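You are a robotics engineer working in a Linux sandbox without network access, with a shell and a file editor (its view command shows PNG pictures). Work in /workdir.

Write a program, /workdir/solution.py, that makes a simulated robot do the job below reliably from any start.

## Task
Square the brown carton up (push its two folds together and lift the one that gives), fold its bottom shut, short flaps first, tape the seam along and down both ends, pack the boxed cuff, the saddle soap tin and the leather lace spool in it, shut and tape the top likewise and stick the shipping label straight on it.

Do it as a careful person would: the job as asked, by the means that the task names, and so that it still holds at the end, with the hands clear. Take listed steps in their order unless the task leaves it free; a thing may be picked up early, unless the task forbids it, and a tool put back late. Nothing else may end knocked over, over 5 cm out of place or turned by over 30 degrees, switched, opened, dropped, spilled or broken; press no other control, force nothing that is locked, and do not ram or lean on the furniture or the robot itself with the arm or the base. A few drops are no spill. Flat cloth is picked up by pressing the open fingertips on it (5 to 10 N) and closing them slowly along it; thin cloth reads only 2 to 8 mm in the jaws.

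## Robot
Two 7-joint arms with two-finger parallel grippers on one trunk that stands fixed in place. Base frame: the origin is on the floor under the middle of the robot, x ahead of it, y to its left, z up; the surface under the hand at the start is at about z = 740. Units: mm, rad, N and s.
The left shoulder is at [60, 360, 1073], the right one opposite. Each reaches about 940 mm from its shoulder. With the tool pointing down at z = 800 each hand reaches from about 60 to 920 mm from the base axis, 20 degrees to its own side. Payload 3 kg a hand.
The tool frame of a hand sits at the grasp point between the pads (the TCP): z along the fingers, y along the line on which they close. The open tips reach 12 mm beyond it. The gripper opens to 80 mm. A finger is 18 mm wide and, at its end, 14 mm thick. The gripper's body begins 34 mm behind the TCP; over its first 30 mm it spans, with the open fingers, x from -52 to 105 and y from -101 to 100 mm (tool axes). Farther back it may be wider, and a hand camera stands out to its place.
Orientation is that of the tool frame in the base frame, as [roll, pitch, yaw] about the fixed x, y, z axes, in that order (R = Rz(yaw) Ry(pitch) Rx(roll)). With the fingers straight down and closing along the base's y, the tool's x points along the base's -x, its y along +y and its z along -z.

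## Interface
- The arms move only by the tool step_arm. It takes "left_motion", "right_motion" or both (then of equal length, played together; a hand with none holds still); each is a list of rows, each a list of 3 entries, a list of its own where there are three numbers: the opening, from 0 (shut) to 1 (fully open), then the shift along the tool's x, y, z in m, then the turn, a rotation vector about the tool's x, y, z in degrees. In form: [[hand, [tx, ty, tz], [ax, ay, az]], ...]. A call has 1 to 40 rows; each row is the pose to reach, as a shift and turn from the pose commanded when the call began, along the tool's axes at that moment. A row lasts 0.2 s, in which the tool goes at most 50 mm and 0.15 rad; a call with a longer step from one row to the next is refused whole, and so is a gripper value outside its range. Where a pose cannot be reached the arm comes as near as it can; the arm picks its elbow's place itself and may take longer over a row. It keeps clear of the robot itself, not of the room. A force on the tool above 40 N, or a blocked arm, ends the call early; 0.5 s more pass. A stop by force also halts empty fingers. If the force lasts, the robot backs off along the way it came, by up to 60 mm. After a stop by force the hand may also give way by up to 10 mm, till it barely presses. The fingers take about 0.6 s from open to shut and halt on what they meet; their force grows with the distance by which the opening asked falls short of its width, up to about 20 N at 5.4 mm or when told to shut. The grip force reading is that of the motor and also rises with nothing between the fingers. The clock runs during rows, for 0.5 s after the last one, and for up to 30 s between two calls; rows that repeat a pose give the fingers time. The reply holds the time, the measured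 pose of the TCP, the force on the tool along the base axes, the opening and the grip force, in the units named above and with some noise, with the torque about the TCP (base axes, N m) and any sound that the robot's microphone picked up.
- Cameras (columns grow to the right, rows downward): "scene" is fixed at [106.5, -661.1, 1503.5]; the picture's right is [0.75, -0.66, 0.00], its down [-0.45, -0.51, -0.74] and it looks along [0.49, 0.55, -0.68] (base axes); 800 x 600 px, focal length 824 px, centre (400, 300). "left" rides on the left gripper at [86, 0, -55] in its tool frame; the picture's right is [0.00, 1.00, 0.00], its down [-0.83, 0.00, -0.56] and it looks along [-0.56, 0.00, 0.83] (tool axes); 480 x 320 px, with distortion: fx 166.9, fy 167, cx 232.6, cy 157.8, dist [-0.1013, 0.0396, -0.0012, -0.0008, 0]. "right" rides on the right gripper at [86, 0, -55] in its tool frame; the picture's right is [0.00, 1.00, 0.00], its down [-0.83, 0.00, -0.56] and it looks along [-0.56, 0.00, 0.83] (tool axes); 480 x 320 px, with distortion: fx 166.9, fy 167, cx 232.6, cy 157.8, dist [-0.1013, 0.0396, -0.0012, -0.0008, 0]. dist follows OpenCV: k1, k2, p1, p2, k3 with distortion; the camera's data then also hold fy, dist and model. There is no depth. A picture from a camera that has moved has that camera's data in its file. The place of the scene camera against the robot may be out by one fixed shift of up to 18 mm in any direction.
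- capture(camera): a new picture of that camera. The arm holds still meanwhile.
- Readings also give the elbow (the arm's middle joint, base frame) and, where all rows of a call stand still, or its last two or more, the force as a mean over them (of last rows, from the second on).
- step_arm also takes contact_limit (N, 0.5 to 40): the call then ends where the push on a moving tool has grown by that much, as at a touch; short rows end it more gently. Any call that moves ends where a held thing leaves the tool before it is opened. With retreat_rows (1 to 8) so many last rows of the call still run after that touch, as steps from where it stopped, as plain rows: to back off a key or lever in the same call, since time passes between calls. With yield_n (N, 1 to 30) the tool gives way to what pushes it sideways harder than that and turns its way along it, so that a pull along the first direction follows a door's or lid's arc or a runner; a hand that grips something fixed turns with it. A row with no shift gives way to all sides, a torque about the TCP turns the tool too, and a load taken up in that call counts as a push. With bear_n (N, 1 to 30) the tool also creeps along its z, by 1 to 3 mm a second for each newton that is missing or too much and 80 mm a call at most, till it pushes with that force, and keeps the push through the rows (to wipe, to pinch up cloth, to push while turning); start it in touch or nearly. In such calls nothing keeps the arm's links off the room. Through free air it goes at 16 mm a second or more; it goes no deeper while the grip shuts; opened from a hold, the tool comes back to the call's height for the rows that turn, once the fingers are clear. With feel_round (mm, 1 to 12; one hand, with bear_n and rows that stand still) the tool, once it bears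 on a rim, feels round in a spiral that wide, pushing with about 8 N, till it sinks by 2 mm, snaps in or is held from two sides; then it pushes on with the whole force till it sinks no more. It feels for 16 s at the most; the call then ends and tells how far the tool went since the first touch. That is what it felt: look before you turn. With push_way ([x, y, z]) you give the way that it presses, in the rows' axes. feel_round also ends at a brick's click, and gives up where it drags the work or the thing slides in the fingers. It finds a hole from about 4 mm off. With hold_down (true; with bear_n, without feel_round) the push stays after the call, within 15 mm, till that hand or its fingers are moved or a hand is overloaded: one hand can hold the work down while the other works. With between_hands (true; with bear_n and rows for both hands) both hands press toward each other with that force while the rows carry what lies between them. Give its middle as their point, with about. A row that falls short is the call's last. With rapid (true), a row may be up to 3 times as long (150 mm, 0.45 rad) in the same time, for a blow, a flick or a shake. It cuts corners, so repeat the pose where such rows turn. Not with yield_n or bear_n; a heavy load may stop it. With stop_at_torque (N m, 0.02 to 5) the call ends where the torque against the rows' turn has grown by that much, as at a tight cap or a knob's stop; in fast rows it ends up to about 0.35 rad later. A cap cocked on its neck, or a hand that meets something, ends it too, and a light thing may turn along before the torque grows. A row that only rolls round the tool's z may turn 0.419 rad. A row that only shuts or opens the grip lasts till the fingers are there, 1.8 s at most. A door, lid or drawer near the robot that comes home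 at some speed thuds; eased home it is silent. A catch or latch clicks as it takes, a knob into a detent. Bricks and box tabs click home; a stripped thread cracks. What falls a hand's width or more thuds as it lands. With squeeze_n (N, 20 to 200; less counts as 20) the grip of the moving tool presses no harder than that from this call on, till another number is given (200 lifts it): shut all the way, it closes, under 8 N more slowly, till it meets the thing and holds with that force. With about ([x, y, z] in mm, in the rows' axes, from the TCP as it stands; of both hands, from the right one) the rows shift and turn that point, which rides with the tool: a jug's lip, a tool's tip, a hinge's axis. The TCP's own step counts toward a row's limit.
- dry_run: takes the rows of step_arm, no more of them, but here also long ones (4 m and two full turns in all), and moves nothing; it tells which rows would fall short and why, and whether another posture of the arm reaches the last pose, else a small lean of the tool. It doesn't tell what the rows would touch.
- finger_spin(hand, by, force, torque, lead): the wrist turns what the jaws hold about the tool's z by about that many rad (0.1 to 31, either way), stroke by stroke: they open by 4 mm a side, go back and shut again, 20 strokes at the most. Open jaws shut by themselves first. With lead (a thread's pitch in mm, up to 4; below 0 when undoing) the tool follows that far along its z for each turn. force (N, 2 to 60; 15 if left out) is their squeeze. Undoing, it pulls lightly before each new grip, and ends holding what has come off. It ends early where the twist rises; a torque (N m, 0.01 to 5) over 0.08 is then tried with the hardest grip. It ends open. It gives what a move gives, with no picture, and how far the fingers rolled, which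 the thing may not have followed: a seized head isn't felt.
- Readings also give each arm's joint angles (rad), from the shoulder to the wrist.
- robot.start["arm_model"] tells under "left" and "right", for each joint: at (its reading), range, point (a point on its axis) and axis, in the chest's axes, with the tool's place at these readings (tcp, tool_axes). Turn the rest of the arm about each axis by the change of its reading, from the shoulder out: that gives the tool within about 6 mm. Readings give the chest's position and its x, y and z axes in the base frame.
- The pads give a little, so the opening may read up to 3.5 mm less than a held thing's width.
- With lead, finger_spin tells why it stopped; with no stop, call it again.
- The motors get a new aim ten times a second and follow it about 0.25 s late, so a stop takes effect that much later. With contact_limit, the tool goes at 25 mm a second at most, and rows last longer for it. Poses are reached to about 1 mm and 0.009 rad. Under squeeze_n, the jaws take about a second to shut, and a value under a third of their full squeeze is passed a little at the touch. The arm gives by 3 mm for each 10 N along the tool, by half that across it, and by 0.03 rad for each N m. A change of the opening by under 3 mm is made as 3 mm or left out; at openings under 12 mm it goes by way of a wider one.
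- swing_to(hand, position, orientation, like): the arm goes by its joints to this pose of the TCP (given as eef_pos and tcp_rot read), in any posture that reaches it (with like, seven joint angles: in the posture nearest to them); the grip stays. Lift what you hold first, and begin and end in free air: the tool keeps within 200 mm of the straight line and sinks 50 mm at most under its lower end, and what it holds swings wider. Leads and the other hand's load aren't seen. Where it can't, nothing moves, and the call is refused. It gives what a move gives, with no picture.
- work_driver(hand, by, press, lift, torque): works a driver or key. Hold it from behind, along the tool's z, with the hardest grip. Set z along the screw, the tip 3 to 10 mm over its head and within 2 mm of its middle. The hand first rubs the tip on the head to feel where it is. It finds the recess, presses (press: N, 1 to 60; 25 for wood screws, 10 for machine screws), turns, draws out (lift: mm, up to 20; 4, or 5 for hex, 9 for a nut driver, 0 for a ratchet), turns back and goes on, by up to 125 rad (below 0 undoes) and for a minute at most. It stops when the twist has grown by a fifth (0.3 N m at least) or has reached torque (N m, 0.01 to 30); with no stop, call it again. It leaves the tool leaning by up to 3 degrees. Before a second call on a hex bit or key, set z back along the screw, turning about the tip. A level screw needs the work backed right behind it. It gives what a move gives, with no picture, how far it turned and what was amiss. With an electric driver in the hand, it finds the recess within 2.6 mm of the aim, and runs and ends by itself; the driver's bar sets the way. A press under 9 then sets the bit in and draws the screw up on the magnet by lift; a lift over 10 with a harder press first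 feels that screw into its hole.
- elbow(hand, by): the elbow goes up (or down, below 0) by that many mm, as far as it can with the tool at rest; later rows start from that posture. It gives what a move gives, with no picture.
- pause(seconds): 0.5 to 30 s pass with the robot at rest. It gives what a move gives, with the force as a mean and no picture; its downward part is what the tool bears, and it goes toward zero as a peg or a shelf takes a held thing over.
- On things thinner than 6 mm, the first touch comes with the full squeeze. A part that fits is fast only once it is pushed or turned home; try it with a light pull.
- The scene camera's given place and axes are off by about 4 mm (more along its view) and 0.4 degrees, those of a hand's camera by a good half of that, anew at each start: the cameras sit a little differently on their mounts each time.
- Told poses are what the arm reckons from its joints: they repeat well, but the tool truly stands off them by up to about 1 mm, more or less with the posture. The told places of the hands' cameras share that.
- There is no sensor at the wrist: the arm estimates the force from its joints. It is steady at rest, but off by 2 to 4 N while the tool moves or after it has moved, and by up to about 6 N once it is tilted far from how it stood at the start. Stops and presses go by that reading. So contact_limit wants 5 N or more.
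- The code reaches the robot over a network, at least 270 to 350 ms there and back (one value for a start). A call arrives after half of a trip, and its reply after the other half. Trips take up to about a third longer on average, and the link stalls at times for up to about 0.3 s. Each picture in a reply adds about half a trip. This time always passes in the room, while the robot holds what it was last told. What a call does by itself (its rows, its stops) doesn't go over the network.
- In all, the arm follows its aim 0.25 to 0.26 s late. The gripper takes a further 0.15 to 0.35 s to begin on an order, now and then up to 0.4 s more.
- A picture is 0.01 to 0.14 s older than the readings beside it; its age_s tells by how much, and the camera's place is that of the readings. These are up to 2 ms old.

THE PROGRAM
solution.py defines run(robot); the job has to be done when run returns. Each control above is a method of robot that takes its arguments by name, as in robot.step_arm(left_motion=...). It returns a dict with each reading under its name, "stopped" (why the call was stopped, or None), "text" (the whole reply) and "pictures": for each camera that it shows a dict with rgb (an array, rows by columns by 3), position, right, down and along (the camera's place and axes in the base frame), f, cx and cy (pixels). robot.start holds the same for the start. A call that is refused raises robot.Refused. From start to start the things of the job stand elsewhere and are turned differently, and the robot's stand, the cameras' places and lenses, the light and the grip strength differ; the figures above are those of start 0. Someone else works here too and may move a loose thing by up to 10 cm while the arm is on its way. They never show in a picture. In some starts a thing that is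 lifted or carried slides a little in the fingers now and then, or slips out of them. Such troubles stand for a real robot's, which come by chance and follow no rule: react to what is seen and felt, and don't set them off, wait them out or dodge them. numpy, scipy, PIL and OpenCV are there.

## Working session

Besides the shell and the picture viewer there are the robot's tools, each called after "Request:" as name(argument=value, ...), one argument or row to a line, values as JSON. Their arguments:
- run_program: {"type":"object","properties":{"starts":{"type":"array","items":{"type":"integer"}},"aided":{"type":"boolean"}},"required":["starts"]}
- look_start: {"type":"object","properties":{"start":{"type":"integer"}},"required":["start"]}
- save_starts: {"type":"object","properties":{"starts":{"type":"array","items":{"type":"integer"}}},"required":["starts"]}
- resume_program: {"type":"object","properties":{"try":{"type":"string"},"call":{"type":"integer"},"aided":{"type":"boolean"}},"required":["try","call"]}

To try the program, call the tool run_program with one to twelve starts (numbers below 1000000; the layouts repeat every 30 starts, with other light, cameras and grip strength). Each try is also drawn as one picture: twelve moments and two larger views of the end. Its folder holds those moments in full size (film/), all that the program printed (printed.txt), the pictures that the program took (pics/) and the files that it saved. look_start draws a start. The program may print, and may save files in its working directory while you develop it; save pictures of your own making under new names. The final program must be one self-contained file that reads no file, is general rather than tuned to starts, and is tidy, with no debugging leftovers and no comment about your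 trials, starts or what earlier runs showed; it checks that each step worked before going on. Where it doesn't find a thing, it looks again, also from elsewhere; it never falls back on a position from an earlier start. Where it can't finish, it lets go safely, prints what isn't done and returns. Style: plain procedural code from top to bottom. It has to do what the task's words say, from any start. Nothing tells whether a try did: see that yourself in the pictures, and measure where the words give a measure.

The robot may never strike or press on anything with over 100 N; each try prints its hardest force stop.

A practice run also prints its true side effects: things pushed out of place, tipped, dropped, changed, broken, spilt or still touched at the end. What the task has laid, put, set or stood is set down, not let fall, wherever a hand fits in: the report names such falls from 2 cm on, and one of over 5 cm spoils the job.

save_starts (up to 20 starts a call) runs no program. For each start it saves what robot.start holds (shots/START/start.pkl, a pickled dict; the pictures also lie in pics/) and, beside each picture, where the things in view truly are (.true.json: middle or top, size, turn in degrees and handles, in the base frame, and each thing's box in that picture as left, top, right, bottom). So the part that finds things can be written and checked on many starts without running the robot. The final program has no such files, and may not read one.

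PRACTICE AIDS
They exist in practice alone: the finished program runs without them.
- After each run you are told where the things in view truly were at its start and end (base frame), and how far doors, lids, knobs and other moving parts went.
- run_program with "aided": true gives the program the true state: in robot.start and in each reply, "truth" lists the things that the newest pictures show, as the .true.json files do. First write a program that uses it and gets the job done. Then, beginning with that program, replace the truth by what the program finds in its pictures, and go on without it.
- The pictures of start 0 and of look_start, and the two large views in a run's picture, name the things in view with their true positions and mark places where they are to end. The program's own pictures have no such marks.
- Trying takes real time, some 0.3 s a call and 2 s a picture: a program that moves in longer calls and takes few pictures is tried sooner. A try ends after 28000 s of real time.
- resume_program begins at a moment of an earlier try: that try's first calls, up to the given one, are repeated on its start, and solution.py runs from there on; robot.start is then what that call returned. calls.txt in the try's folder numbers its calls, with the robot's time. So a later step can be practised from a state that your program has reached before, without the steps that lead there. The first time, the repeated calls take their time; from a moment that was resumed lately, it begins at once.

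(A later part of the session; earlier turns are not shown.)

```bash
cd /workdir; sed -n 1,480p src/3_job.py
```

```text
# ---------------------------------------------------------------- the goods

DEPTHS = {CUFF: (10, 3), TIN: (10, 3), SPOOL: (17, 3)}  # grasp heights under the top: the spool's core or flange
HAND_OUTLINE = np.array(
    [(x, y, z) for x in (-9, 9) for y in (-54, -40, 40, 54) for z in (12, -10)]
    + [(x, y, z) for x in (-31, 31) for y in (-104, 104) for z in (-34, -110)]
    + [(-52, 0, -43), (108, 0, -48), (108, 0, -80)]
    + [(60 * cos(a), 60 * sin(a), -200) for a in range(0, 360, 45)], float)


def outside_block(points, centre, along, half, top):
    """How far points lie outside an upright block."""
    offset = points - centre
    over = np.column_stack([np.abs(offset @ along) - half[0], np.abs(offset @ np.cross(Z, along)) - half[1],
                            points[:, 2] - top])
    return np.linalg.norm(np.maximum(over, 0), axis=1) + np.minimum(over.max(axis=1), 0)


def room_for_hand(p, R, name, room):
    """The least distance from the open hand to the things round the named one."""
    points = p + HAND_OUTLINE @ R.T
    foot, back = room["leaflet"]
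    spare_cartons = vec(room["front"] + BENCH_DEPTH + 124, room["left"] - 190, TABLE)
    gaps = [((foot - points) @ back + 0.72 * (points[:, 2] - TABLE)).min() * 0.81 + 10,
            outside_block(points, spare_cartons, X, (126, 186), TABLE + 42).min(),
            room["left"] + 50 - (p - 420 * R[:, 2])[1]]  # the wrist and the wall beside the table
    for other, (centre, along) in room["goods"].items():
        if other != name:
            length, width, height = GOODS[other]
            gaps.append(outside_block(points, centre, along, (length / 2, width / 2), TABLE + height).min())
    if room["box"]:
        gaps.append(outside_block(points, *room["box"], (HALF_LONG + 5, HALF_WIDE + 50), TABLE + 180).min())
    else:
        gaps.append(outside_block(points, *room["flat"], (FLAT_LONG / 2, FLAT_WIDE / 2), FLAT_TOP).min() + 8)
    return min(gaps)


def goods_tool(yaw, lean, roll=0):
    """Fingers down and closing across the yaw, leaning about their closing line and rolled about the other."""
    return rot(Z, yaw) @ rot(X, roll) @ rot(Y, lean) @ DOWN


def halfway_round(goal, lean):
    """The left hand's orientation halfway to the goal, on the way that unwinds the wrist."""
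    wound = np.degrees(now["left_joint angles"][6]) + yaw_of(place("left") - BASE["left"])
    yaw = wound + wrap(yaw_of(facing("left")[:, 1]) - 90 - wound)
    return goods_tool((yaw + wrap(yaw_of(goal[:, 1]) - 90)) / 2, lean)


def backed_off(p, R, distance):
    return p - distance * R[:, 2], R


def choose_grasp(name, room, leans, blocked):
    """The best grasp that keeps clear of the neighbours, suits the arm and is unlike those that were blocked."""
    centre, along = room["goods"][name]
    (length, width, height), depths = GOODS[name], DEPTHS[name]
    yaws = [yaw_of(along), yaw_of(-along)] if length > width else range(-90, 91, 15)
    options = []
    for yaw, lean, roll, depth in itertools.product(yaws, leans, (0, -15, 15), depths):
        p, R = level(centre, TABLE + height - depth), goods_tool(yaw, lean, roll)
        score = min(room_for_hand(p, R, name, room), 14) + depth / 3
        score -= abs(yaw) / 45 + 5 * (abs(yaw) > 135) + (abs(lean - leans[0]) + abs(roll)) / 8
        score -= 20 * sum(apart(p, other) < 10 and abs(R[:, 1] @ closing) > cos(40) for other, closing in blocked)
        if (p + HAND_OUTLINE @ R.T)[:, 2].min() > TABLE + 1:
            options.append((score, p, R, lean))
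    for _, p, R, lean in sorted(options, key=lambda option: -option[0]):
        if posture("left", [backed_off(p, R, 110), (p + 42 * Z, R), (p, R)])[0] < 0.3:
            return p, R, lean
    raise Unfinished(f"the {name} is out of reach")


def holds_goods():
    return 32 < gap("left") < 60


def pick_up(name, room, leans):
    """Take one of the goods in the left hand and lift it a little. Returns the grasp."""
    blocked = []
    for _ in range(8):
        expected = room["goods"][name]
        p, R, lean = choose_grasp(name, room, leans, blocked)
        if np.linalg.norm(p - place("left")) > 160 or np.trace(facing("left").T @ R) < 2.5:
            hover("left", [backed_off(p, R, 110), (p, R)], 1, TABLE + 230)
        go("left", (*backed_off(p, R, 110), 1), rest=1)
        if not still_there(name, room):
            continue
        centre, along = room["goods"][name]
        turn = wrap(yaw_of(along) - yaw_of(expected[1]), 180)
        if apart(centre, p) > 8 or abs(turn) > 8:
            continue
        p, R = level(centre, p[2]), rot(Z, turn) @ R
        if go("left", backed_off(p, R, 55)) and go("left", p, step=12, contact_limit=10):
            grip("left", 0)
            go("left", p + 42 * Z, step=15, rest=1)
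            if holds_goods():
                return p, R, lean
            if gap("left") > 10:
                touch("left", p)
            grip("left", 1)
        else:
            blocked.append((p, R[:, 1]))
        go("left", backed_off(p, R, 110))
    raise Unfinished(f"the {name} could not be picked up")


def put_down(p, R):
    """Lower what the left hand holds till it stands, let go and back off."""
    go("left", (p + 12 * Z, R))
    touch("left", p - 3 * Z)
    grip("left", 1)
    go("left", backed_off(p, R, 110), rest=1)


def stand_spool_up(guess, room):
    """Take the spool that lies on its side, tip it most of the way over and let it settle on a flange."""
    sighting = locate(look("left", level(guess, TABLE + 25), 210), FALLEN_SPOOL, guess, 40, range(0, 180, 10))
    if sighting.match < 0.65:
        return
    p = level(sighting.centre, TABLE + 25)

    def trouble(pose):
        return posture("left", [backed_off(*pose, 110), pose])[0] - min(room_for_hand(*pose, SPOOL, room), 10) / 10

    taking = min(((p, goods_tool(yaw_of(way * sighting.along), -12)) for way in (1, -1)), key=trouble)
    yaw = yaw_of(-taking[1][:, 0])
    tipped = min(((p + 6 * Z, goods_tool(yaw + turn, 50)) for turn in (0, -30, 30, -60, 60, -90, 90)), key=trouble)
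    hover("left", [backed_off(*taking, 110), taking, tipped], 1, TABLE + 230)
    go("left", backed_off(*taking, 110), backed_off(*taking, 55))
    if go("left", p, step=12, contact_limit=10):
        grip("left", 0)
        go("left", p + 20 * Z, (p + 20 * Z, tipped[1]), step=15, turn=0.1)
        touch("left", p + 2 * Z)
        grip("left", 1)
    clear = backed_off(place("left"), facing("left"), 50)[0]
    go("left", clear, clear + 100 * Z)


def set_aside(name, spot, room):
    """Carry one of the goods, low over the table, to a spot."""
    for _ in range(4):
        from_p, _, lean = pick_up(name, room, (20, 34, 0, -20))
        p, R = level(spot, from_p[2]), goods_tool(0, lean)
        go("left", ((from_p + p) / 2 + 42 * Z, halfway_round(R, lean)), (p + 42 * Z, R), step=25, turn=0.1)
        if not holds_goods():
            find_goods(room)
            continue
        put_down(p, R)
        room["goods"][name] = (level(spot, TABLE), X)
        if still_there(name, room):
            return
    raise Unfinished(f"the {name} could not be set aside")


def clear_the_bench(room):
    """Stand the goods in a row along the table's left edge, out of the way of the hands."""
    near_to_far = sorted(GOODS, key=lambda name: room["goods"][name][0][0])
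    for name in sorted(GOODS, key=lambda name: -room["goods"][name][0][1]):
        set_aside(name, vec(room["front"] + 85 + 120 * near_to_far.index(name), room["left"] - 62, 0), room)


# ---------------------------------------------------------------- squaring the carton

def pressing_poses(centre, yaw):
    """Both hands with their shut tips on the flat carton, on a line through its middle."""
    poses = []
    for hand in HANDS:
        out = rot(Z, yaw) @ SIDE[hand]
        poses.append((level(centre + 98 * out, FLAT_TOP + 14), tool(-Z * cos(12) - out * sin(12), out), 0))
    return poses


def before_leaflet(room, y, distance):
    """The place at this y that lies that far in front of the leaflet's foot, or as near to it as suits the arms."""
    foot, back = room["leaflet"]
    return vec(np.clip(foot[0] - (y - foot[1]) * back[1] / back[0] - distance, 430, 490), y, TABLE)


def slide_flat(room):
    """Slide and turn the flat carton under both hands till it lies clear of everything, its folds left and right."""
    gun, nose = room["gun"]
    goal = before_leaflet(room, max(room["middle"] + 80, (gun + 195 * nose)[1] + 310, room["label"][0][1] + 390), 200)
    for _ in range(8):
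        centre, along = room["flat"] = find_flat(room)
        turn = wrap(-90 - yaw_of(along))
        if apart(centre, goal) < 15 and abs(turn) < 3:
            return
        stroke = np.clip(turn, -60, 60)
        end = goal - np.interp(abs(turn), (15, 55), (0, 50)) * X
        start = pressing_poses(centre, -stroke / 2)
        hover_both(list(zip(start, pressing_poses(end, stroke / 2))), 0, TABLE + 230)
        together([[(p + 12 * Z, R) for p, R, _ in start]])
        sunk = []
        for hand, (p, _, _) in zip(HANDS, start):
            touch(hand, p - 10 * Z)
            sunk.append((place(hand)[2] - 2.5 - p[2]) * Z)
        way = []
        for share in np.linspace(0, 1, 9):
            middle = centre + (end - centre) * vec(min(1, 2.5 * share), share, 0)
            way.append([(p + low, R) for (p, R, _), low in zip(pressing_poses(middle, stroke * (share - 0.5)), sunk)])
        log("sunk", sunk[0][2].round(1), sunk[1][2].round(1), gap("left"), gap("right"))
        if min(low[2] for low in sunk) > -9:
            together(way, step=12)
            room["flat"] = (end, rot(Z, stroke) @ along)
        move({hand: [place(hand) + 100 * Z] for hand in HANDS})
    raise Unfinished("the flat carton could not be laid straight")


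def open_flat(room):
    """Stop the left fold with one hand, push the right fold toward it and carry it up and over."""
    centre, along = room["flat"]
    centre = level(centre, TABLE)
    stop, upright = centre - 205 * along + 13.5 * Z, tool(-Z, -along)
    hook = (centre + 173 * along + 30 * Z, tool(-0.16 * along - Z, np.cross(along, Z)))
    hover_both([[(stop, upright)], [hook]], 0.5, TABLE + 230)
    move({"left": [(stop + 60 * Z, None, 0.6), stop + 12 * Z], "right": [hook[0] + 60 * Z, hook[0]]})
    if not (go("left", stop, stop + 16 * along, step=5) and touch("right", hook[0] - 20 * Z, 5)):
        return
    go("right", place("right") + Z)
    if not touch("right", place("right") - 30 * along, 10):
        return
    stop, hinge = stop + 16 * along, place("right") - 150 * along

    def arc(angle):
        squeeze = np.interp(angle, (20, 24, 76, 82), (4, 2, 2, 6))
        return hinge + (150 - squeeze) * (along * cos(angle) + Z * sin(angle))

    def giving_way(angle):
        lean = np.interp(angle, (36, 66), (0, 22))
        return stop - 10 * sin(lean) * along + 7 * sin(lean) * Z, tool(along * sin(lean) - Z * cos(lean), -along)

    if not together([(giving_way(a), arc(a)) for a in [*range(0, 21, 2), *range(22, 83, 3)]], step=9, rest=2):
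        return
    trace("open")
    go("left", place("left") - 20 * along + 40 * Z, place("left") - 60 * along + 70 * X + 150 * Z,
       (place("left") - 100 * along + 80 * X + 260 * Z, upright))
    go("right", *map(arc, [*range(86, 135, 4), 136]))
    wait(12)
    go("right", *[arc(a) + (2 if a > 92 else 11) * Z for a in range(130, 79, -5)])
    go("right", place("right") + 40 * Z + 40 * along)


def square_up(room):
    """Open the flat carton into a tube that lies on the table."""
    slide_flat(room)
    calibrate("left", FLAT, *room["flat"], 440)
    for _ in range(4):
        slide_flat(room)
        open_flat(room)
        for hand in HANDS:
            rise(hand)
        centre, along = room["flat"]
        room["box"] = (centre - 50 * along, along)
        if find_box(room, LYING, FLAT)[0] is LYING:
            return
        room["flat"], room["box"] = room["box"], None
    raise Unfinished("the carton would not open")


# ---------------------------------------------------------------- turning the carton

def squeeze_poses(point, across, back, half, tilt=14):
    """Both hands, nearly level, with their tips on opposite walls and their cameras toward `back`."""
    poses = []
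    for hand in HANDS:
        inward = -across * np.sign(across @ SIDE[hand])
        poses.append((point - inward * (half + 12 * cos(tilt) + 9 * sin(tilt)),
                      tool(inward * cos(tilt) - back * sin(tilt), back)))
    return poses


def quarter_turn(start, end, axis, half, corners, offset, first_roll):
    """Squeeze the carton between the hands, lift it and turn it by a right angle about a level axis.

    start and end are the middle of its walls; corners and offset (where it is held) count from there.
    If the hold is lost on the way, the hands stop and leave it.
    """
    back = rot(axis, first_roll) @ Z
    askew = wrap(90 - yaw_of(axis), 180)

    def held(angle, lift, clear=-3.5):
        Q = rot(Z, askew * angle / 90) @ rot(axis, angle)
        middle = start + (end - start) * angle / 90
        middle[2] = TABLE + lift - min(Q[2] @ corner for corner in corners)
        return squeeze_poses(middle + Q @ offset, Q @ axis, Q @ back, half + clear)

    def squeeze():
        return np.linalg.norm(place("left") - place("right")) - np.linalg.norm(aim["left"][0] - aim["right"][0])

    hover_both(list(zip(held(0, 110, 60), held(0, 0), held(90, 0))), 0.8)
    together([held(0, 110, 60), held(0, 10, 30), held(0, 0, 10)])
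    together([held(0, 0)], step=4, rest=2)
    firm = max(squeeze() - 3.3, 3)
    for angle in range(0, 91, 15):
        if not together([held(max(0, angle - 7), 14), held(angle, 14)], step=12, turn=0.09, rest=1) or squeeze() < firm:
            trace(f"lost at {angle}")
            together([held(angle, 14, 35)], step=10)
            break
    else:
        together([held(90, -2)], step=4, rest=2)
        together([held(90, 0, 35)], step=10)
    move({hand: [place(hand) + 130 * Z + 25 * SIDE[hand]] for hand in HANDS})


def block_corners(*spans):
    return [sum(parts) for parts in itertools.product(*spans)]


def stand_bottom_up(room):
    """Stand the lying tube on its far flaps."""
    for _ in range(5):
        if find_box(room, LYING, STANDING)[0] is STANDING:
            return
        centre, along = room["box"]
        ahead = np.cross(Z, along)
        corners = block_corners((-126 * ahead, 126 * ahead), (-79 * Z, 79 * Z))
        quarter_turn(centre, room["spot"], -along, HALF_LONG + CARD / 2, corners, 25 * Z, -38)
        room["box"] = (room["spot"], along)
    raise Unfinished("the carton could not be stood on end")


def turn_upright(room):
    """Turn the carton from its open flaps over its far end onto its taped bottom."""
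    for before, after in ((BOTTOM_UP, ON_ITS_END), (ON_ITS_END, UPRIGHT)):
        for _ in range(5):
            if find_box(room, before, after)[0] is after:
                break
            centre, along = room["box"]
            axis, half = np.cross(Z, along), HALF_WIDE + CARD / 2
            if before is BOTTOM_UP:
                corners = block_corners((-109 * along, 109 * along), (-126 * Z, 53 * Z))
                quarter_turn(centre, room["spot"] + 30 * X, axis, half, corners, 0 * Z, -50)
            else:
                corners = block_corners((-126 * along, 53 * along), (-109 * Z, 109 * Z))
                quarter_turn(centre, room["spot"], axis, half, corners, 35 * Z - 15 * along, -76)
        else:
            raise Unfinished("the carton could not be turned upright")


def swivel(room, mid, short, spread, goal_along, aside=0):
    """Pinch the far or the left long flap, which leans out by `spread`, and turn the carton on or beside its spot."""
    spot = room["spot"] - aside * Y
    for _ in range(4):
        centre, along = room["box"]
        out, goal_out = (np.cross(Z, v) * np.sign(np.cross(Z, v) @ (X + Y)) for v in (along, goal_along))
        turn = wrap(yaw_of(goal_out) - yaw_of(out))
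        if abs(turn) < 6 and apart(centre, spot) < 20:
            room["box"] = (centre, along * np.sign(along @ goal_along))
            return
        up = Z * cos(spread) + out * sin(spread)
        reach, R = HALF_WIDE * out + WALL / 2 * Z + 50 * up, tool(-up, np.cross(Z, out))
        lift = 12 * (mid == MID_ON_FLAPS)
        way = [(level(centre + (spot - centre) * share, mid) + rot(Z, turn * share) @ reach,
                rot(Z, turn * share) @ R) for share in np.linspace(0, 1, 7)]
        hover("left", [backed_off(*way[0], 55), *way[::3]], 0.6)
        go("left", backed_off(*way[0], 55))
        if go("left", way[0][0], step=12, contact_limit=8):
            grip("left", 0)
            if 1 < gap("left") < 7:
                go("left", *[(p + lift * Z, R) for p, R in way], way[-1], step=20, turn=0.1)
                room["box"] = (spot, rot(Z, turn) @ along)
            grip("left", 0.6)
        go("left", backed_off(place("left"), facing("left"), 70))
        find_box(room, open_carton(mid, short, -spread))
    raise Unfinished("the carton could not be turned on the spot")


# ---------------------------------------------------------------- folding the flaps

def finger_on(point, R, normal, side):
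    """Where the open hand stands when the tip of its finger on that side touches a plane at the point."""
    sign = np.sign(R[:, 1] @ side)
    corners = np.array([(x, sign * y, 12) for x in (-9, 9) for y in (40, 54)]) @ R.T
    middle = corners.mean(axis=0)
    return point - middle + normal * ((middle - corners) @ normal).max()


def folding_poses(hinges, across, half, angle, radius, tilt, splay=0, clear=2):
    """Both hands, each with its inner finger on one of two facing flaps that are folded by this angle."""
    poses = []
    for hand in HANDS:
        out = across * np.sign(across @ SIDE[hand])
        toward = np.cross(Z, out) * -np.sign(np.cross(Z, out)[0])
        lean = out * cos(splay) - toward * sin(splay)
        R = tool(-lean * sin(tilt) - Z * cos(tilt), toward * cos(splay) + out * sin(splay))
        normal = out * cos(angle) + Z * sin(angle)
        point = hinges + half * out + radius * (Z * cos(angle) - out * sin(angle)) + clear * normal
        poses.append((finger_on(point, R, normal, -out), R, 1))
    return poses


def reach_behind_flaps(poses):
    hover_both([[pose] for pose in poses], 1)
    together([[(p + 50 * Z,) for p, _, _ in poses], poses])


def fold_short_flaps(centre, along, mid):
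    """Fold both short flaps in together, and so far past flat that they stay about flat."""
    def at(angle, clear=2):
        radius = np.interp(angle, (0, 20, 45, 70, 90, 135), (66, 58, 48, 40, 36, 38))
        return folding_poses(level(centre, mid + 47), along, HALF_LONG, angle, radius,
                             np.interp(angle, (90, 130), (18, 8)), 15, clear)

    reach_behind_flaps(at(0, 20))
    together([at(angle) for angle in [*range(0, 157, 10), 157]], step=15)
    wait(25)
    together([at(angle) for angle in (140, 120, 100, 80)], step=15)
    move({hand: [place(hand) + 130 * Z] for hand in HANDS})


def fold_long_flaps(centre, along, mid, spread):
    """Crease both long flaps down together. Let go, they stand about half open."""
    def at(angle, clear=2):
        radius = np.interp(angle, (0, 20, 45, 70), (66, 58, 46, 34))
        clear += np.interp(angle, (-45, -25), (4, 0))
        return folding_poses(level(centre, mid + 51), np.cross(Z, along), HALF_WIDE, angle, radius, 25, 0, clear)

    first = at(-spread, 2)
    reach_behind_flaps([(p + 22 * SIDE[hand], R, 1) for hand, (p, R, _) in zip(HANDS, first)])
    together([first] + [at(angle) for angle in range(-30, 91, 10) if angle > -spread], step=15)
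    wait(8)
    together([at(angle) for angle in (70, 50, 30)], step=15)
    move({hand: [place(hand) + 80 * Z + 30 * SIDE[hand]] for hand in HANDS})


def spread_long_flaps(centre, along):
    """Bend both long flaps outward together, so that a hand fits in between them."""
    def at(angle):
        poses = []
        for hand in HANDS:
            out = np.cross(Z, along) * np.sign(np.cross(Z, along) @ SIDE[hand])
            R = tool(-Z * cos(22) - out * sin(22), out)
            tip = level(centre, MID_ON_BOTTOM + 51) + HALF_WIDE * out + 58 * (Z * cos(angle) + out * sin(angle))
            poses.append((tip - R @ vec(11, 0, 13), R, 0.8))
        return poses

    hover_both([[(p + 90 * SIDE[hand], R), (p, R)] for hand, (p, R, _) in zip(HANDS, at(-16))], 0.8)
    together([[(p + 60 * Z,) for p, _, _ in at(-16)], at(-16)])
    together([at(angle) for angle in range(0, 71, 10)], step=12)
    wait(8)
    together([at(angle) for angle in (55, 40, 25)], step=15)
    move({hand: [place(hand) + 70 * Z, place(hand) + 110 * Z + 70 * SIDE[hand]] for hand in HANDS})


# ---------------------------------------------------------------- taping

WALL_STRETCHES = {"far end", "far edge", "near end"}


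def gun_grasp(gun):
    """The grasp on the lying gun's handle, close behind the roll."""
    grip_point, nose = gun
    return level(grip_point, TABLE + 29), tool(-Z, -nose)


def on_the_roll(gun, height=0):
    """The right hand with both open fingertips on the lying gun's roll, in line with the handle, where it won't tip."""
    grip_point, nose = gun
    under = np.cross(nose, Z)
    R = tool(-Z * cos(27) - under * sin(27), -under)
    return level(grip_point + 75 * nose - 2 * under, TABLE + 54 + height) - R @ vec(-9, 0, 12), R


def slide_gun(room, goal):
    """Press on the roll and slide the lying gun to the goal."""
    for attempt in range(7):
        hover("right", [on_the_roll(room["gun"], 130), on_the_roll(room["gun"]), on_the_roll(goal)], 0.65, TABLE + 190)
        go("right", on_the_roll(room["gun"], 130), rest=1)
        expected, gun = room["gun"], find_gun(room)
        room["gun"] = gun
        if apart(gun[0], goal[0]) < 8 and gun[1] @ goal[1] > cos(4 + 2 * attempt):
            return
        if apart(gun[0], expected[0]) > 30:
            if goal is not room["gun home"] and apart(expected[0], room["gun home"][0]) < 15:
                room["gun home"] = gun  # someone has laid it elsewhere
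            continue
        go("right", on_the_roll(gun, 12), rest=2)
        unloaded = force("right")[2]
        go("right", on_the_roll(gun, -3), step=2, rest=2)
        log("roll force", round(force("right")[2] - unloaded, 1))
```

```bash
cd /workdir; sed -n 481,960p src/3_job.py
```

```text
        if force("right")[2] > unloaded + 3:
            # The gun only turns with the hand while it slides, so a short way is made longer.
            detour = max(0, 25 - apart(gun[0], goal[0]) / 2) * (gun[1] @ goal[1] < cos(4))
            halfway = ((gun[0] + goal[0]) / 2 - detour * gun[1], unit(gun[1] + goal[1]))
            go("right", on_the_roll(halfway, -3), on_the_roll(goal, -3), step=8, turn=0.04, rest=1)
            room["gun"] = goal
        go("right", on_the_roll(room["gun"], 130))
    raise Unfinished("the tape gun could not be slid along the table")


def handy_place(room):
    """The nearest place for the gun where the hand can take it upright, clear of the feeder and the carton."""
    (home, home_nose), (label, along) = room["gun home"], room["label"]
    outline = vec(-114, 11), vec(-114, -11), vec(-50, 11), vec(10, 22), vec(75, 25), vec(130, 30), vec(193, 43)
    fingers = [vec(u, w) for u in (-31, 31) for w in (52, 80, 104)] + [vec(-108, 15)]

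    def spread(points, grip_point, nose):
        return level(grip_point, TABLE) + np.array(points) @ [nose, np.cross(nose, Z)]

    p, R, _ = tab_pose(*label_approach(room["label"]), 0, 38)
    hand = np.vstack([block((-31, 0, 31), range(-104, 105, 16), [-34]), block((-9, 9), (-33, -19, 19, 33), (-12, 12))])
    peeling = np.vstack([p - back * along - 4 * Z + hand @ R.T for back in (0, 10)])

    def cost(gun):
        way = np.vstack([spread(outline, home + (gun[0] - home) * share, unit(home_nose + (gun[1] - home_nose) * share))
                         for share in (0.25, 0.5, 0.75, 1)])
        margins = (outside_block(spread(fingers, *gun), label + 14 * along, along, (72, 59), LABEL_TOP).min() - 14,
                   outside_block(way, label + 26 * along, along, (64, 59), LABEL_TOP).min() - 12,
                   outside_block(way, *room["box"], (HALF_LONG, HALF_WIDE), FREE).min() - 30,
                   outside_block(peeling, gun[0] - 50 * gun[1], gun[1], (64, 11), TABLE + 47).min() - 6,
                   outside_block(peeling, spread([(75, -28)], *gun)[0], gun[1], (53, 53), TABLE + 58).min() - 6,
                   outside_block(peeling, spread([(170, 25)], *gun)[0], gun[1], (23, 20), TABLE + 55).min() - 6,
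                   apart(gun[0], BASE["right"]) - 370)
        return apart(gun[0], home) + abs(yaw_of(gun[1]) - yaw_of(home_nose)) - 30 * np.minimum(margins, 0).sum()

    return min(((home + vec(x, y, 0), rot(Z, turn) @ home_nose)
                for x in range(-40, 101, 10) for y in range(0, 221, 10) for turn in (0, -12, 12)), key=cost)


def holds_gun():
    return abs(gap("right") - HANDLE_WIDTH) < 3


def put_gun_back(room):
    p, R = gun_grasp(room["gun"])
    go("right", (p + 300 * Z, DOWN), (p + 200 * Z, R), step=25, turn=0.1)
    swing("right", p + 200 * Z, R, [(p, R)])
    if holds_gun() and go("right", p + 45 * Z, step=25):
        go("right", p + 12 * Z, step=5, contact_limit=10)
    if holds_gun():
        touch("right", p - 3 * Z, 5)
    dropped = not holds_gun()
    grip("right", 0.65)
    go("right", p + 150 * Z)
    if dropped:
        room["gun"] = find_gun(room)


def carry_gun(room, ready, then):
    """Bring the gripped gun to the ready pose. Returns its droop, or None if it has slipped or slid in the jaws."""
    p, farthest = place("right"), np.fmin(gun_in_jaws()[1], 2) + 7
    go("right", p + 30 * Z, step=10)
    if holds_gun() and gun_in_jaws()[1] > farthest:
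        touch("right", p, 5)
        return None
    if holds_gun():
        go("right", p + 150 * Z, (p + 300 * Z, DOWN), ready, step=25, turn=0.1)
    if holds_gun():
        swing("right", *ready, then)
    for _ in range(3):
        if not holds_gun():
            return None
        droop, out = gun_in_jaws()
        if out < farthest:
            return droop
        go("right", place("right") + 25 * Z - 15 * Y, rest=2)
    put_gun_back(room)
    return None


def take_gun(room, ready, then):
    """Pick the gun up and bring it to the ready pose, in a posture that suits those that follow. Returns its droop."""
    handy = handy_place(room)
    log("handy", handy[0].round(), yaw_of(handy[1]), "from", room["gun home"][0].round())
    for _ in range(6):
        slide_gun(room, handy)
        p, R = gun_grasp(room["gun"])
        hover("right", [(p + 130 * Z, R), (p, R), (p + 270 * Z, DOWN)], 0.65, TABLE + 190)
        go("right", p + 130 * Z, rest=1)
        room["gun"] = find_gun(room)
        p, R = gun_grasp(room["gun"])
        if apart(p, handy[0]) > 12:
            continue
        if go("right", (p + 55 * Z, R)) and go("right", p, step=12, contact_limit=10):
            grip("right", 0)
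            droop = carry_gun(room, ready, then) if holds_gun() else None
            if droop is not None:
                return droop
            grip("right", 0.65)
        rise("right", TABLE + 160)
        room["gun"] = find_gun(room)
    raise Unfinished("the tape gun could not be picked up")


def gun_pose(roller, run, pitch, droop):
    """The hand's pose with the gun's roller at a point. At pitch 90 its nose points down, at less it trails."""
    nose, under = -run * cos(pitch) - Z * sin(pitch), run * sin(pitch) - Z * cos(pitch)
    return roller - 180 * nose - 31 * under, tool(np.cross(nose, under), -nose) @ rot(Y, -droop)


def tape_seam(room, mid):
    """Hold the long flaps shut and run one strip up the far end, along the seam and down the near end.

    Returns the stretches of the end walls on which tape was heard coming off the roll.
    """
    centre, along = room["box"]
    top, left, taped, droop = level(centre, mid + 53), np.cross(Z, along), set(), 0

    def roller(end, *points):
        """The roller so far past the far (1) or near (-1) end's edge and so high above it, at this pitch."""
        edge = top + end * (HALF_LONG + CARD / 2) * along
        return [gun_pose(edge - ahead * along + up * Z, -along, pitch, droop) for ahead, up, pitch in points]

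    (p, R), = roller(1, (-20, 50, 100))
    aside = (p - 170 * Y, R)
    droop = take_gun(room, aside, roller(1, (-20, -40, 100), (110, 8, 60)) + roller(-1, (4, -38, 42)))
    log("droop", round(droop, 1))

    press = top - 45 * along
    hover("left", [(press, tool(-Z, -along))], 0.8)
    go("left", press + 58 * Z)
    go("left", (press + 36 * Z, None, 0.7), (press + 21 * Z, None, 0.5), (press + 14 * Z, None, 0.4), step=6, rest=3)
    go("left", press + 6 * Z, step=3, rest=2)
    trace("held")

    def roll(end, *points):
        """Tells whether tape was heard coming off the roll on the way."""
        heard.clear()
        go("right", *roller(end, *points), step=4, turn=0.04, rest=3)
        trace(f"roll {end} {points[-1][0]} give {give('right'):.1f}", ["right"])
        need(gap("right") > 10, "the tape gun has slipped out of the hand")
        return "rip" in " ".join(heard)

    def roll_on_wall(stretch, end, depth, heights, pitch):
        """The gun gives in the jaws, so the roller is pushed in deeper till the tape is heard to take."""
        for depth in (depth, depth + 2.5, depth + 5):
            if roll(end, *[(end * depth, up, pitch) for up in heights]):
                taped.add(stretch)
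                break
        return depth

    go("right", *roller(1, (-20, 50, 100), (-20, -40, 100)), step=20)
    depth = roll_on_wall("far end", 1, 0, [-40], 100)
    roll_on_wall("far edge", 1, depth + 1.5, [-40, -14], 100)
    roll(1, (-14, -6, 100), (-14, 8, 102), (-3, 14, 104), (8, 8, 108))
    low = 8 - np.clip(3.5 - give("right"), 0, 6)  # the roller's height at which it bears well on the seam
    if not roll(1, (10, low, 108), (65, low, 110)):
        go("right", *roller(1, (45, 50, 110)), aside, step=20)
        go("left", press + 80 * Z, step=10)
        park("left")
        put_gun_back(room)
        return taped
    if droop > 3:
        # With the roller pressed on the seam, the hand can turn itself straight on the handle.
        droop = 0
        go("right", *roller(1, (65, low - 1, 110)), turn=0.03, rest=2)
        trace("straight", ["right"])
        droop = np.nan_to_num(gun_in_jaws()[0])
        log("droop", round(droop, 1))

    # The first stretch of tape holds the flaps. The left hand makes way and then steadies the carton from the side.
    steady = top + 30 * along + 62 * left + 7 * Z, tool(-left - 1.2 * Z, left)
    go("left", press + 25 * Z, press + 40 * left + 50 * Z, press + 150 * left + 120 * Z)
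    swing("left", steady[0] + 80 * left + 110 * Z, steady[1], [steady])
    roll(1, (85, low, 85), (110, low, 60), (160, low, 45))
    go("left", (steady[0] + 30 * Z, None, 0.8))
    go("left", steady[0], step=6, rest=2)
    roll(-1, (-5, low, 40), (10, 9, 38), (21, 3, 36), (21, -12, 34), (14, -20, 34), (1, -22, 34))
    roll_on_wall("near end", -1, -1, [-22, -38], 34)
    roll(-1, (4, -38, 42), (4, -38, 53), (40, -38, 53))  # tipping the gun cuts the tape
    go("left", steady[0] + 70 * Z + 30 * left, steady[0] + 150 * Z + 100 * left)
    park("left")
    go("right", *roller(-1, (40, 20, 55), (0, 50, 65), (-80, 50, 85)), aside, step=20)
    put_gun_back(room)
    return taped


def flaps_stand(room, mid, wanted, otherwise):
    """Tells whether the (short, long) flaps stand nearer to the wanted angles than to the others."""
    shapes = [open_carton(mid, *angles) for angles in (wanted, otherwise)]
    return find_box(room, *shapes)[0] is shapes[0]


def shut_and_tape(room, mid, spread):
    """Fold the four flaps that stand up, the short ones first, and tape them."""
    swivel(room, mid, 0, spread, Y)
    for _ in range(3):
        fold_short_flaps(*room["box"], mid)
        if flaps_stand(room, mid, (92, -spread), (0, -spread)):
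            break
    else:
        raise Unfinished("the short flaps would not stay in")
    swivel(room, mid, 92, spread, X)
    for _ in range(3):
        fold_long_flaps(*room["box"], mid, spread)
        if flaps_stand(room, mid, (92, 46), (92, -spread)):
            break
    else:
        raise Unfinished("the long flaps would not fold")
    unheard = set(WALL_STRETCHES)
    for _ in range(3):
        unheard -= tape_seam(room, mid)
        bare = bare_seam(room, mid) if flaps_stand(room, mid, (90, 90), (92, 46)) else 2 * HALF_LONG
        log("sounds missing", unheard, "bare", bare)
        if not unheard and not bare:
            return
    need(bare <= 20 and len(unheard) < 2, "the tape would not go on")
    print("The tape holds, but it may fall short at one place.")


# ---------------------------------------------------------------- packing

PACKING_LEAN, OVER_FLAPS = 28, TABLE + 235


def set_down_inside(name, spot, R, room):
    """Carry one of the goods into the carton and stand it on a spot. Tells whether it was let go there."""
    from_p, from_R, lean = pick_up(name, room, (PACKING_LEAN,))
    p = spot + (from_p[2] - TABLE) * Z
    beside = vec(p[0], room["box"][0][1] + 260, 0)
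    if from_p[1] < beside[1]:
        beside = from_p
    way = [(from_p + 42 * Z, from_R), (level(beside, from_p[2] + 42), from_R), (level(beside, OVER_FLAPS), from_R),
           (level((beside + p) / 2, OVER_FLAPS), halfway_round(R, lean)), (level(p, OVER_FLAPS), R)]
    if not go("left", *way[1:], step=25, turn=0.1) and holds_goods():
        # The wrist has come to an end, so the arm takes another posture.
        rise("left", OVER_FLAPS)
        go("left", way[3], way[2], step=25, turn=0.1)
        hover("left", [way[4], (p, R)])
        go("left", way[4], step=25)
    let_go_inside = False
    if holds_goods():
        go("left", p + 6 * Z, step=8, contact_limit=10)
        trace("in")
        if place("left")[2] < p[2] + 24:
            touch("left", p - 18 * Z)
            trace(f"down {place('left')[2] - p[2]:.1f}")
            let_go_inside = holds_goods()
            grip("left", 0.95)
    go("left", level(place("left"), OVER_FLAPS), step=20)
    if holds_goods():
        go("left", *way[-2::-1], step=25, turn=0.1)
        if holds_goods():
            put_down(from_p, from_R)
    return let_go_inside


def push_to_middle(p, R, astray):
    """Close the jaws on a thing that stands astray in the carton and bring it to p, out of the short flaps' way."""
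    start = p + 3 * unit(astray)
    hover("left", [(level(start, OVER_FLAPS), R), (start, R)], 0.95, OVER_FLAPS)
    if go("left", start, step=8, contact_limit=10):
        grip("left", 0)
        go("left", p, step=2, rest=2)
        grip("left", 0.95)
    trace("pushed")
    go("left", level(place("left"), OVER_FLAPS), step=20)


def look_inside(name, height, taken, room):
    """Look into the carton for one of the goods, standing at this height and not at the taken places."""
    (centre, along), picture = room["box"], find_box(room, SPREAD_OPEN)[1]
    if apart(room["box"][0], centre) < 10:  # a flap that the hand has brushed shifts the outline across
        room["box"] = (centre + along * ((room["box"][0] - centre) @ along), along)
    sighting = locate_goods(picture, name, room["box"][0], 70, on_bench(room, taken), height)
    log("inside", name, (sighting.centre - room["box"][0]).round(), round(sighting.match, 2))
    return sighting


def pack_one(name, offset, R, height, taken, room):
    """Get one of the goods into the carton, this far left of its middle. Returns how it is seen there."""
    stood = room["goods"][name][0]
    for _ in range(6):
        centre, along = room["box"]
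        spot = level(centre + offset * np.cross(Z, along), height)
        let_go_inside = set_down_inside(name, spot, rot(Z, yaw_of(along)) @ R, room)
        over_carton = apart(place("left"), centre) < 200
        sighting = look_inside(name, height, taken, room)
        if sighting.match > SURE or let_go_inside:
            return sighting
        try:
            find_goods(room)
        except Unfinished:
            need(over_carton, f"the {name} has slipped and is lost")
            return sighting  # it slipped over the carton and is not on the table, so it lies inside
        if apart(room["goods"][name][0], room["box"][0]) < 270:
            # It has fallen so close by that the carton has to make way for the hand.
            swivel(room, MID_ON_BOTTOM, 0, SPREAD, X, 140)
            set_aside(name, stood, room)
        swivel(room, MID_ON_BOTTOM, 0, SPREAD, X)
    raise Unfinished(f"the {name} could not be packed")


def pack(room):
    """Lay the cuff on the carton's floor, then stand the tin and the spool on it. The hand only fits in lengthwise."""
    park("right")
    need(find_box(room, SPREAD_OPEN, UPRIGHT)[0] is SPREAD_OPEN, "the long flaps would not stay spread")
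    height, offset, taken = TABLE + CARD + 0.5, 0, []
    for name, from_last, limits in ((CUFF, 0, (-12, -12)), (TIN, -27, (-41, -36)), (SPOOL, 56, (13, 30))):
        offset = np.clip(offset + from_last, *limits)
        R = goods_tool(-90 * np.sign(offset), PACKING_LEAN)
        sighting = pack_one(name, offset, R, height, taken, room)
        del room["goods"][name]
        for _ in range(2):
            centre, along = room["box"]
            astray = along * ((sighting.centre - centre) @ along)
            if name != CUFF and sighting.match > SURE and 5 < np.linalg.norm(astray) < 20:
                push_to_middle(level(sighting.centre - astray, height + 20), rot(Z, yaw_of(along)) @ R, astray)
                sighting = look_inside(name, height, taken, room)
        if sighting.match > SURE:
            offset = (sighting.centre - room["box"][0]) @ np.cross(Z, room["box"][1])
        if name == CUFF:
            height += GOODS[CUFF][2]
        else:
            taken.append((sighting.centre, 35))


# ---------------------------------------------------------------- the label

def tab_pose(fold, along, roll, bend=62, jaws=0, pitch=62):
    """The right hand with the edge of the label's end tab, bent up from the fold, in the middle of its rear pad."""
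    slope, normal = along * cos(pitch) - Z * sin(pitch), along * sin(pitch) + Z * cos(pitch)
    edge = fold + TAB * (Z * sin(bend) - along * cos(bend))
    return edge + jaws / 2 * normal, tool(slope, np.cross(along, Z)) @ rot(Y, roll), jaws / 80


def label_approach(label):
    """The fold of the label on the feeder, its direction, and the roll of the hand that suits the arm there."""
    middle, along = label
    fold = level(middle - (LABEL_LONG / 2 - TAB - 1) * along, LABEL_TOP)

    def strain(roll):
        p, R, _ = tab_pose(fold, along, roll)
        cost, q = posture("right", [(p - 25 * Z, R), (p - 30 * along + 130 * Z, R)])
        return cost + max(0, 0.45 - abs(q[5])) + abs(roll) / 400

    return fold, along, min((-35, -25, -15, 0, 15, 25, 35), key=strain)


def peel_label(room):
    """Lift the overhanging end of the label with one finger, pinch it and peel the label off the feeder."""
    for _ in range(5):
        expected = room["label"][0]
        room["label"] = find_label(room, expected, 190, 110)
        if apart(room["label"][0], expected) > 20:
            continue
        fold, along, roll = label_approach(room["label"])
        lifting = [tab_pose(fold + bend / 13 * Z, along, roll, bend, 38) for bend in (0, 13, 26, 39)]
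        p, R, opening = lifting[0]
        under, before = p - 2.5 * Z - along, p - 2.5 * Z - 10 * along
        hover("right", [(before, R), lifting[-1]], opening, TABLE + 230)
        go("right", before + 30 * Z, step=20)
        if go("right", before, step=8) and go("right", under, *lifting, step=2.5, rest=2):
            grip("right", 0)
            trace(f"label pinched roll {roll} gap {gap('right')} q={vec(*now['right_joint angles']).round(2)}")
            if 0.05 < gap("right") < 2:
                go("right", *[place("right") - back * along + up * Z
                              for back, up in ((0, 8), (8, 28), (25, 70), (30, 130))], step=5)
                trace(f"peeled gap {gap('right')}")
                cap("right", "peeled")
                if gap("right") > 0.05:
                    return roll
            grip("right", opening)
        go("right", place("right") - 30 * along, step=5)
    raise Unfinished("the label could not be peeled off")


def stick_label(room):
    """Lay the label along the right half of the carton's top, far end first, and press it down."""
    centre, along = room["box"]
    park("left", centre[1] + 330)
    roll = peel_label(room)
    middle = level(centre - 34 * np.cross(Z, along), MID_ON_BOTTOM + 52)
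    fold = middle - (LABEL_LONG / 2 - TAB) * along

    def laying(angle, lift=0):
        swung = (LABEL_LONG - TAB) * (Z * sin(angle) + along * (1 - cos(angle)))
        return tab_pose(fold + swung + lift * Z, along, roll)

    def opening_up(jaws, sunk):
        """As the jaws open, the front finger comes down on the label. It holds it while the rear one pulls off."""
        bend, pitch, depth = (np.interp(jaws, (0, 16, 30, 50, 56), stages) for stages in (
            (62, 60, 52, 40, 24 + abs(roll) / 7), (62, 68, 78, 88, 96), sunk * vec(1, 1, 0.8, 0.45, 0)))
        return tab_pose(fold - depth * Z, along, roll, bend, jaws, pitch)

    hover("right", [laying(68, 60), laying(68), laying(0)], height=FREE - 40)
    go("right", laying(68, 20), step=15, rest=3)
    go("right", *[laying(angle, -2) for angle in range(63, -1, -9)], step=5, rest=4)
    # The deeper the label sits in the jaws, the lower the hand has to go till its fold bears on the carton.
    sunk = 0
    while give("right") < 1.3 and sunk < 14:
        sunk += 1.5
        go("right", laying(0, -2 - sunk), rest=3)
    trace(f"laid sunk {sunk}", ["right"])
    go("right", *[opening_up(jaws, sunk) for jaws in range(12, 57, 4)], step=2.5, turn=0.04, rest=3)
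    trace("held")
    go("right", (aim["right"][0] - 12 * along + 1.2 * Z, None, 1), step=4, rest=4)
    trace("free")
    go("right", place("right") + 110 * Z, step=15)
    hover("right", [(middle + 60 * Z, tool(-Z, -along))], 0.4, TABLE + 190)
    for offset in (43, 14, -14, -43):
        go("right", middle + offset * along + 20 * Z)
        go("right", middle + offset * along + 8 * Z, step=4, rest=3)
        trace("press")
        go("right", middle + offset * along + 20 * Z)
    rise("right")


def check_label(room):
    picture, top = find_box(room, SHUT)[1], MID_ON_BOTTOM + 52
    centre, along = room["box"]
    sighting = locate(picture, Shape("white", top, [slab(LABEL_LONG, LABEL_WIDE, top, top)]),
                      centre - 34 * np.cross(Z, along), 40, about(along, 20))
    log("label on box", (sighting.centre - centre)[:2].round(), round(yaw_of(sighting.along) - yaw_of(along), 1), round(sighting.match, 2))
    need(sighting.match > SURE, "the label is not on the carton")
    need(sighting.along @ along > cos(7), "the label is not straight")


# ---------------------------------------------------------------- the job

def let_go(room):
    """Set down whatever a hand still holds and lift both hands clear."""
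    for hand in HANDS:
        stay(hand)
        if aim[hand][2] == 0 and gap(hand) > 10:
            if hand == "left":
                touch(hand, level(place(hand), TABLE + 15))
            else:
                rise(hand, FREE + 80)
                put_gun_back(room)
        grip(hand, 1)
        rise(hand)


def run(the_robot):
    begin(the_robot)
    to_do = ["square the carton up", "shut and tape its bottom", "pack it", "shut and tape its top", "label it",
             "put the tape gun back"]
    room = {"box": None, "goods": dict.fromkeys(GOODS)}
    try:
        survey(room)
        room["spot"] = before_leaflet(room, max(room["middle"] + 70, 70, room["label"][0][1] + 420), 200)
        clear_the_bench(room)
        square_up(room)
        stand_bottom_up(room)
        to_do.pop(0)

        shut_and_tape(room, MID_ON_FLAPS, 0)
        slide_gun(room, room["gun home"])
        to_do.pop(0)

        turn_upright(room)
        spread_long_flaps(*room["box"])
        pack(room)
        to_do.pop(0)

        shut_and_tape(room, MID_ON_BOTTOM, SPREAD)
        to_do.pop(0)

        stick_label(room)
        slide_gun(room, room["gun home"])
        to_do.pop()
        check_label(room)
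        for hand in HANDS:
            park(hand)
        print("The carton is packed, taped and labelled.")
    except (Unfinished, robot.Refused, ValueError, IndexError, cv2.error) as trouble:
        print(f"Stopped: {trouble}. Not done: {'; '.join(to_do)}.")
        with contextlib.suppress(Unfinished, robot.Refused):
            let_go(room)
```

```bash
cd /workdir; cat dev.py; cat drv.py; cat tmp/off.py; cat tmp/tlab.py; cat summ.py
```

```text
import sys,pickle,json,numpy as np,glob,types
P=types.ModuleType('P')
src=''.join(open(f).read() for f in sorted(glob.glob('/workdir/src/*.py')))
open('prog.py','w').write(src)
exec(compile(src,'prog.py','exec'),P.__dict__)
globals().update({k:v for k,v in P.__dict__.items() if not k.startswith('__') and k!='run'})
T={}; TT={}; ROOM={}
def log(*a,**k): print(f"[{now.get('t',0):.0f}]",*a,file=open("log.txt","a"))
P.log=log
def truth(): return {t['name']:t for t in now.get('truth') or []}
def parts():
    return ' '.join(''.join(w[0] for w in n.split()[2:])+f"={t['now']:.0f}" for n,t in sorted(truth().items()) if 'now' in t)
def trace(tag='',hands=HANDS):
    s=f"{tag}:"
    for h in hands: s+=f" {h[0].upper()} e={(place(h)-aim[h][0]).round().astype(int).tolist()} F={force(h).round().astype(int).tolist()} g={gap(h)}"
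    s+=' '+' '.join(x.split('heard')[1].strip(': ')[:30] for x in NEW); NEW.clear()
    log(s)
NEW=[]; P.trace=trace
def where(n=3):
    f=sys._getframe(1); st=[]
    while f and len(st)<n:
        if f.f_code.co_filename=='prog.py' and f.f_code.co_name not in('move','go','together','<genexpr>','views','snap','look','find','hover','swing'): st.append(f'{f.f_code.co_name}:{f.f_lineno}')
        f=f.f_back
    return st
_take=P.take_in; LAST=[None]; VERB=[]
def take_in(r):
    _take(r); NEW.extend(l for l in r['text'].splitlines() if 'heard' in l)
    if r.get('pictures'): T.update(truth())
    bad=[l for l in r['text'].split('\n') if 'out of reach' in l]
    if (r['stopped'] and 'as much as was asked' not in r['stopped']) or bad:
        m=f"!! {where(2)} {str(r['stopped'])[:90]} {[b[-90:] for b in bad]}"; log(m); print(f"[{r['t']:.0f}]",m)
    if VERB: log('  q',where(1),*[f"{h[0]} {np.round(now[h+'_joint angles'],1)} el{np.round(now[h+'_elbow']).astype(int)}" for h in VERB])
    for h in HANDS:
        q=now[h+'_joint angles']; e=now[h+'_elbow']; wall=730-SIDE[h][1]*(e[1]-ROOM.get('middle',0))
        if (q[3]>2.84 or wall<150) and LAST[0]!=(h,where(1)): LAST[0]=(h,where(1)); log('cramped',h,where(2),np.round(q,1),f'wall {wall:.0f}')
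    return r
P.take_in=take_in
NP=[0]
def keep(pic,c,name):
    name=f'v{NP[0]:02d}_{name}'.replace(' ','_'); NP[0]+=1
    cv2.imwrite(name+'.png',np.asarray(pic['rgb'])[:,:,::-1])
    d={k:(np.asarray(v).tolist()) for k,v in pic.items() if k not in('rgb','colours')}; d['truth']=now.get('truth'); d['tcp']=[place(c).tolist(),facing(c).tolist()] if c!='scene' else None
    json.dump(d,open(name+'.json','w')); return pic
def cap(c,name): return keep(take_in(P.robot.capture(camera=c))['pictures'][c],c,name)
def _cap(c,name):
    cap(c,name); t=truth().get('shipping label')
    if t and name=='peeled': log('label bite',round(57-np.linalg.norm(vec(*t['centre'])-place('right')),1))
P.cap=_cap
_snap=P.snap
P.snap=lambda h: keep(_snap(h),h,where(1)[0].split(':')[0] if where(1) else 'x')
def true_pose(kind,along):
    t=truth()
    if kind in GOODS and kind in t: return vec(*t[kind]['centre']),t[kind]['yaw'] if kind==CUFF else None
    if kind=='flat' and 'brown carton inside' in t:
        t=t['brown carton inside']; u=heading(t['yaw']); return level(t['top'],TABLE)+75*u+44.5*np.cross(Z,u),t['yaw']
    if kind=='gun' and 'red tape gun' in t and 'handles' in t['red tape gun']: t=t['red tape gun']; return level(t['handles'][0],TABLE)+54*heading(t['yaw']),t['yaw']
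    if kind=='label' and 'shipping label' in t: t=t['shipping label']; return vec(*t['centre']),t['yaw']+90
    if kind=='box':
        W={k:vec(*t[f'brown carton {k} wall']['centre']) for k in('left','right','back') if f'brown carton {k} wall' in t}
        if 'brown carton' in t: W['front']=vec(*t['brown carton']['centre'])
        for a,b in(('left','right'),('front','back')):
            if a in W and b in W:
                d=W[a]-W[b]; return (W[a]+W[b])/2,(yaw_of(d*np.sign(d@along)) if a=='left' and abs(d[2])<50 else None)
def report(kind,pose,extra=''):
    t=true_pose(kind,pose[1]); s=f"see {kind} {pose[0][:2].round()} {yaw_of(pose[1]):.1f}"
    if t: s+=f" err {(pose[0]-t[0])[:2].round(1)}"+(f" {wrap(yaw_of(pose[1])-t[1],180 if kind==CUFF else 360):.1f}" if t[1] is not None else '')+(' ##' if apart(pose[0],t[0])>7 else '')
    log(s,extra)
def wrapf(name,after):
    f=getattr(P,name)
    def g(*a,**k):
        r=f(*a,**k); after(r,*a); return r
    setattr(P,name,g); globals()[name]=g
wrapf('find_flat',lambda r,room:report('flat',r)); wrapf('find_gun',lambda r,room:report('gun',r)); wrapf('find_label',lambda r,*a:report('label',r))
wrapf('still_there',lambda r,n,room:report(n,room['goods'][n],'' if r else 'NOT THERE'))
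wrapf('find_box',lambda r,room,*a:(report('box',room['box'],parts()),save(room)))
wrapf('find_leaflet',lambda r,room:(ROOM.update(room),log('table',round(room['front']),round(room['left']),'leaflet',r[0].round(),yaw_of(r[1]).round(),[T[k].get(j) for k in T if 'leaflet' in k for j in('centre','yaw')])))
def _dr(r):
    t=truth().get('red tape gun')
    if t and 'handles' in t:
        h,c=((vec(*x)-place('right'))@facing('right') for x in(t['handles'][0],t['centre'])); a=np.arctan2(c[2]-h[2],h[0]-c[0])
        log('droop true',round(np.degrees(a),1),'x',h[0].round(1),'ff',now['right_finger_force'],'out',round(h[2]+h[0]*np.tan(a),1),'seen',np.round(r,1))
    else: log('in jaws seen',np.round(r,1))
wrapf('gun_in_jaws',_dr)
wrapf('survey',lambda r,room:save(room))
def save(room): pickle.dump((room,dict(camera_error)),open(f"room{now['t']:04.0f}.pkl",'wb'))
def load(run,t):
    fs=[f for f in sorted(glob.glob(f'/workdir/runs/{run}/room*.pkl')) if int(f[-8:-4])<=t+1]
    room,e=pickle.load(open(fs[-1],'rb')); camera_error.update(e); ROOM.update(room); return room
def start(robot,gl=None,gr=None):
    P.begin(robot); T.update(truth())
    if 'arm_model' not in now: now['arm_model']=pickle.load(open('/workdir/shots/0/start.pkl','rb'))['arm_model']
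    for h,g in zip(HANDS,(gl,gr)):
        if g is not None: aim[h]=(*aim[h][:2],g)
import sys; sys.path.insert(0,'/workdir')
import dev; from dev import *
def run(robot): P.run(robot)
import sys; sys.path.insert(0,'/workdir')
import os; os.chdir('/workdir/tmp')
import dev; from dev import *
now.update(pickle.load(open('/workdir/shots/0/start.pkl','rb')))
from off import *
def loadpic(f):
    d=json.load(open(f[:-4]+'.json')); d={k:(np.array(v) if isinstance(v,list) and k not in('truth','tcp') else v) for k,v in d.items()}
    d['rgb']=cv2.imread(f)[:,:,::-1]; d.setdefault('gap',80); return with_colours(d)
if __name__=='__main__':
  for r in sorted(glob.glob('/workdir/runs/124_start*')+glob.glob('/workdir/runs/116_start*')):
    if 'label on box' not in open(r+'/log.txt').read(): continue
    f=sorted(glob.glob(r+'/v*find_box.png'),key=lambda s:int(s.split('/v')[-1].split('_')[0]))[-1]; pic=loadpic(f)
    room=load(r.split('/')[-1],9999); centre,along=room['box']; top=MID_ON_BOTTOM+52
    v=top_view(pic,level(centre,top),130,1)[0]
    def at(xs,ys):
        pts=np.int32(130.5+block(xs,ys,[0])@[along,np.cross(Z,along),Z]); return np.median(v[:,pts[:,1],pts[:,0]],axis=1).round(2)
    print(r[-12:],'card',at(range(-80,81,10),(40,50,60)),'label',at(range(-50,51,5),range(-65,-5,5)),'tape',at(range(-50,51,10),(12,16)),'shine',at((-90,-80),(-10,0,10)), round(locate(pic,SHUT,centre,30,about(along,8)).match,2))
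import sys,glob,re,os
for d in sorted(glob.glob(f'/workdir/runs/{sys.argv[1]}_start*'),key=lambda d:int(d.split('start')[-1])):
    if not os.path.exists(d+'/log.txt'): continue
    L=open(d+'/log.txt').read().split('\n'); n=int(d.split('start')[-1])
    out=[]
    for l in L:
        if re.search(r'sounds|label on box|label pinched|NOT THERE|##|lost at|thud|crack|tear',l): out.append(re.sub(r' q=.*g=\S+|: L e=.*g=\S+| [a-z]{2,3}=-?\d+','',l)[:70])
    walls=[int(l.split('wall')[-1]) for l in L if 'cramped' in l]
    rf=[float(l.split()[-1]) for l in L if 'roll force' in l]
    cnt=lambda k:sum(k in l for l in L)
    print(n,f'(L{n%30})',L[0][L[0].find('table'):][:36],f"wall{min(walls) if walls else '-'} roll{min(rf) if rf else '-'} box{cnt('see box')} gun{cnt('see gun')} flat{cnt('see flat')} cal{cnt('calibrate')}",'|',' ; '.join(out))
```

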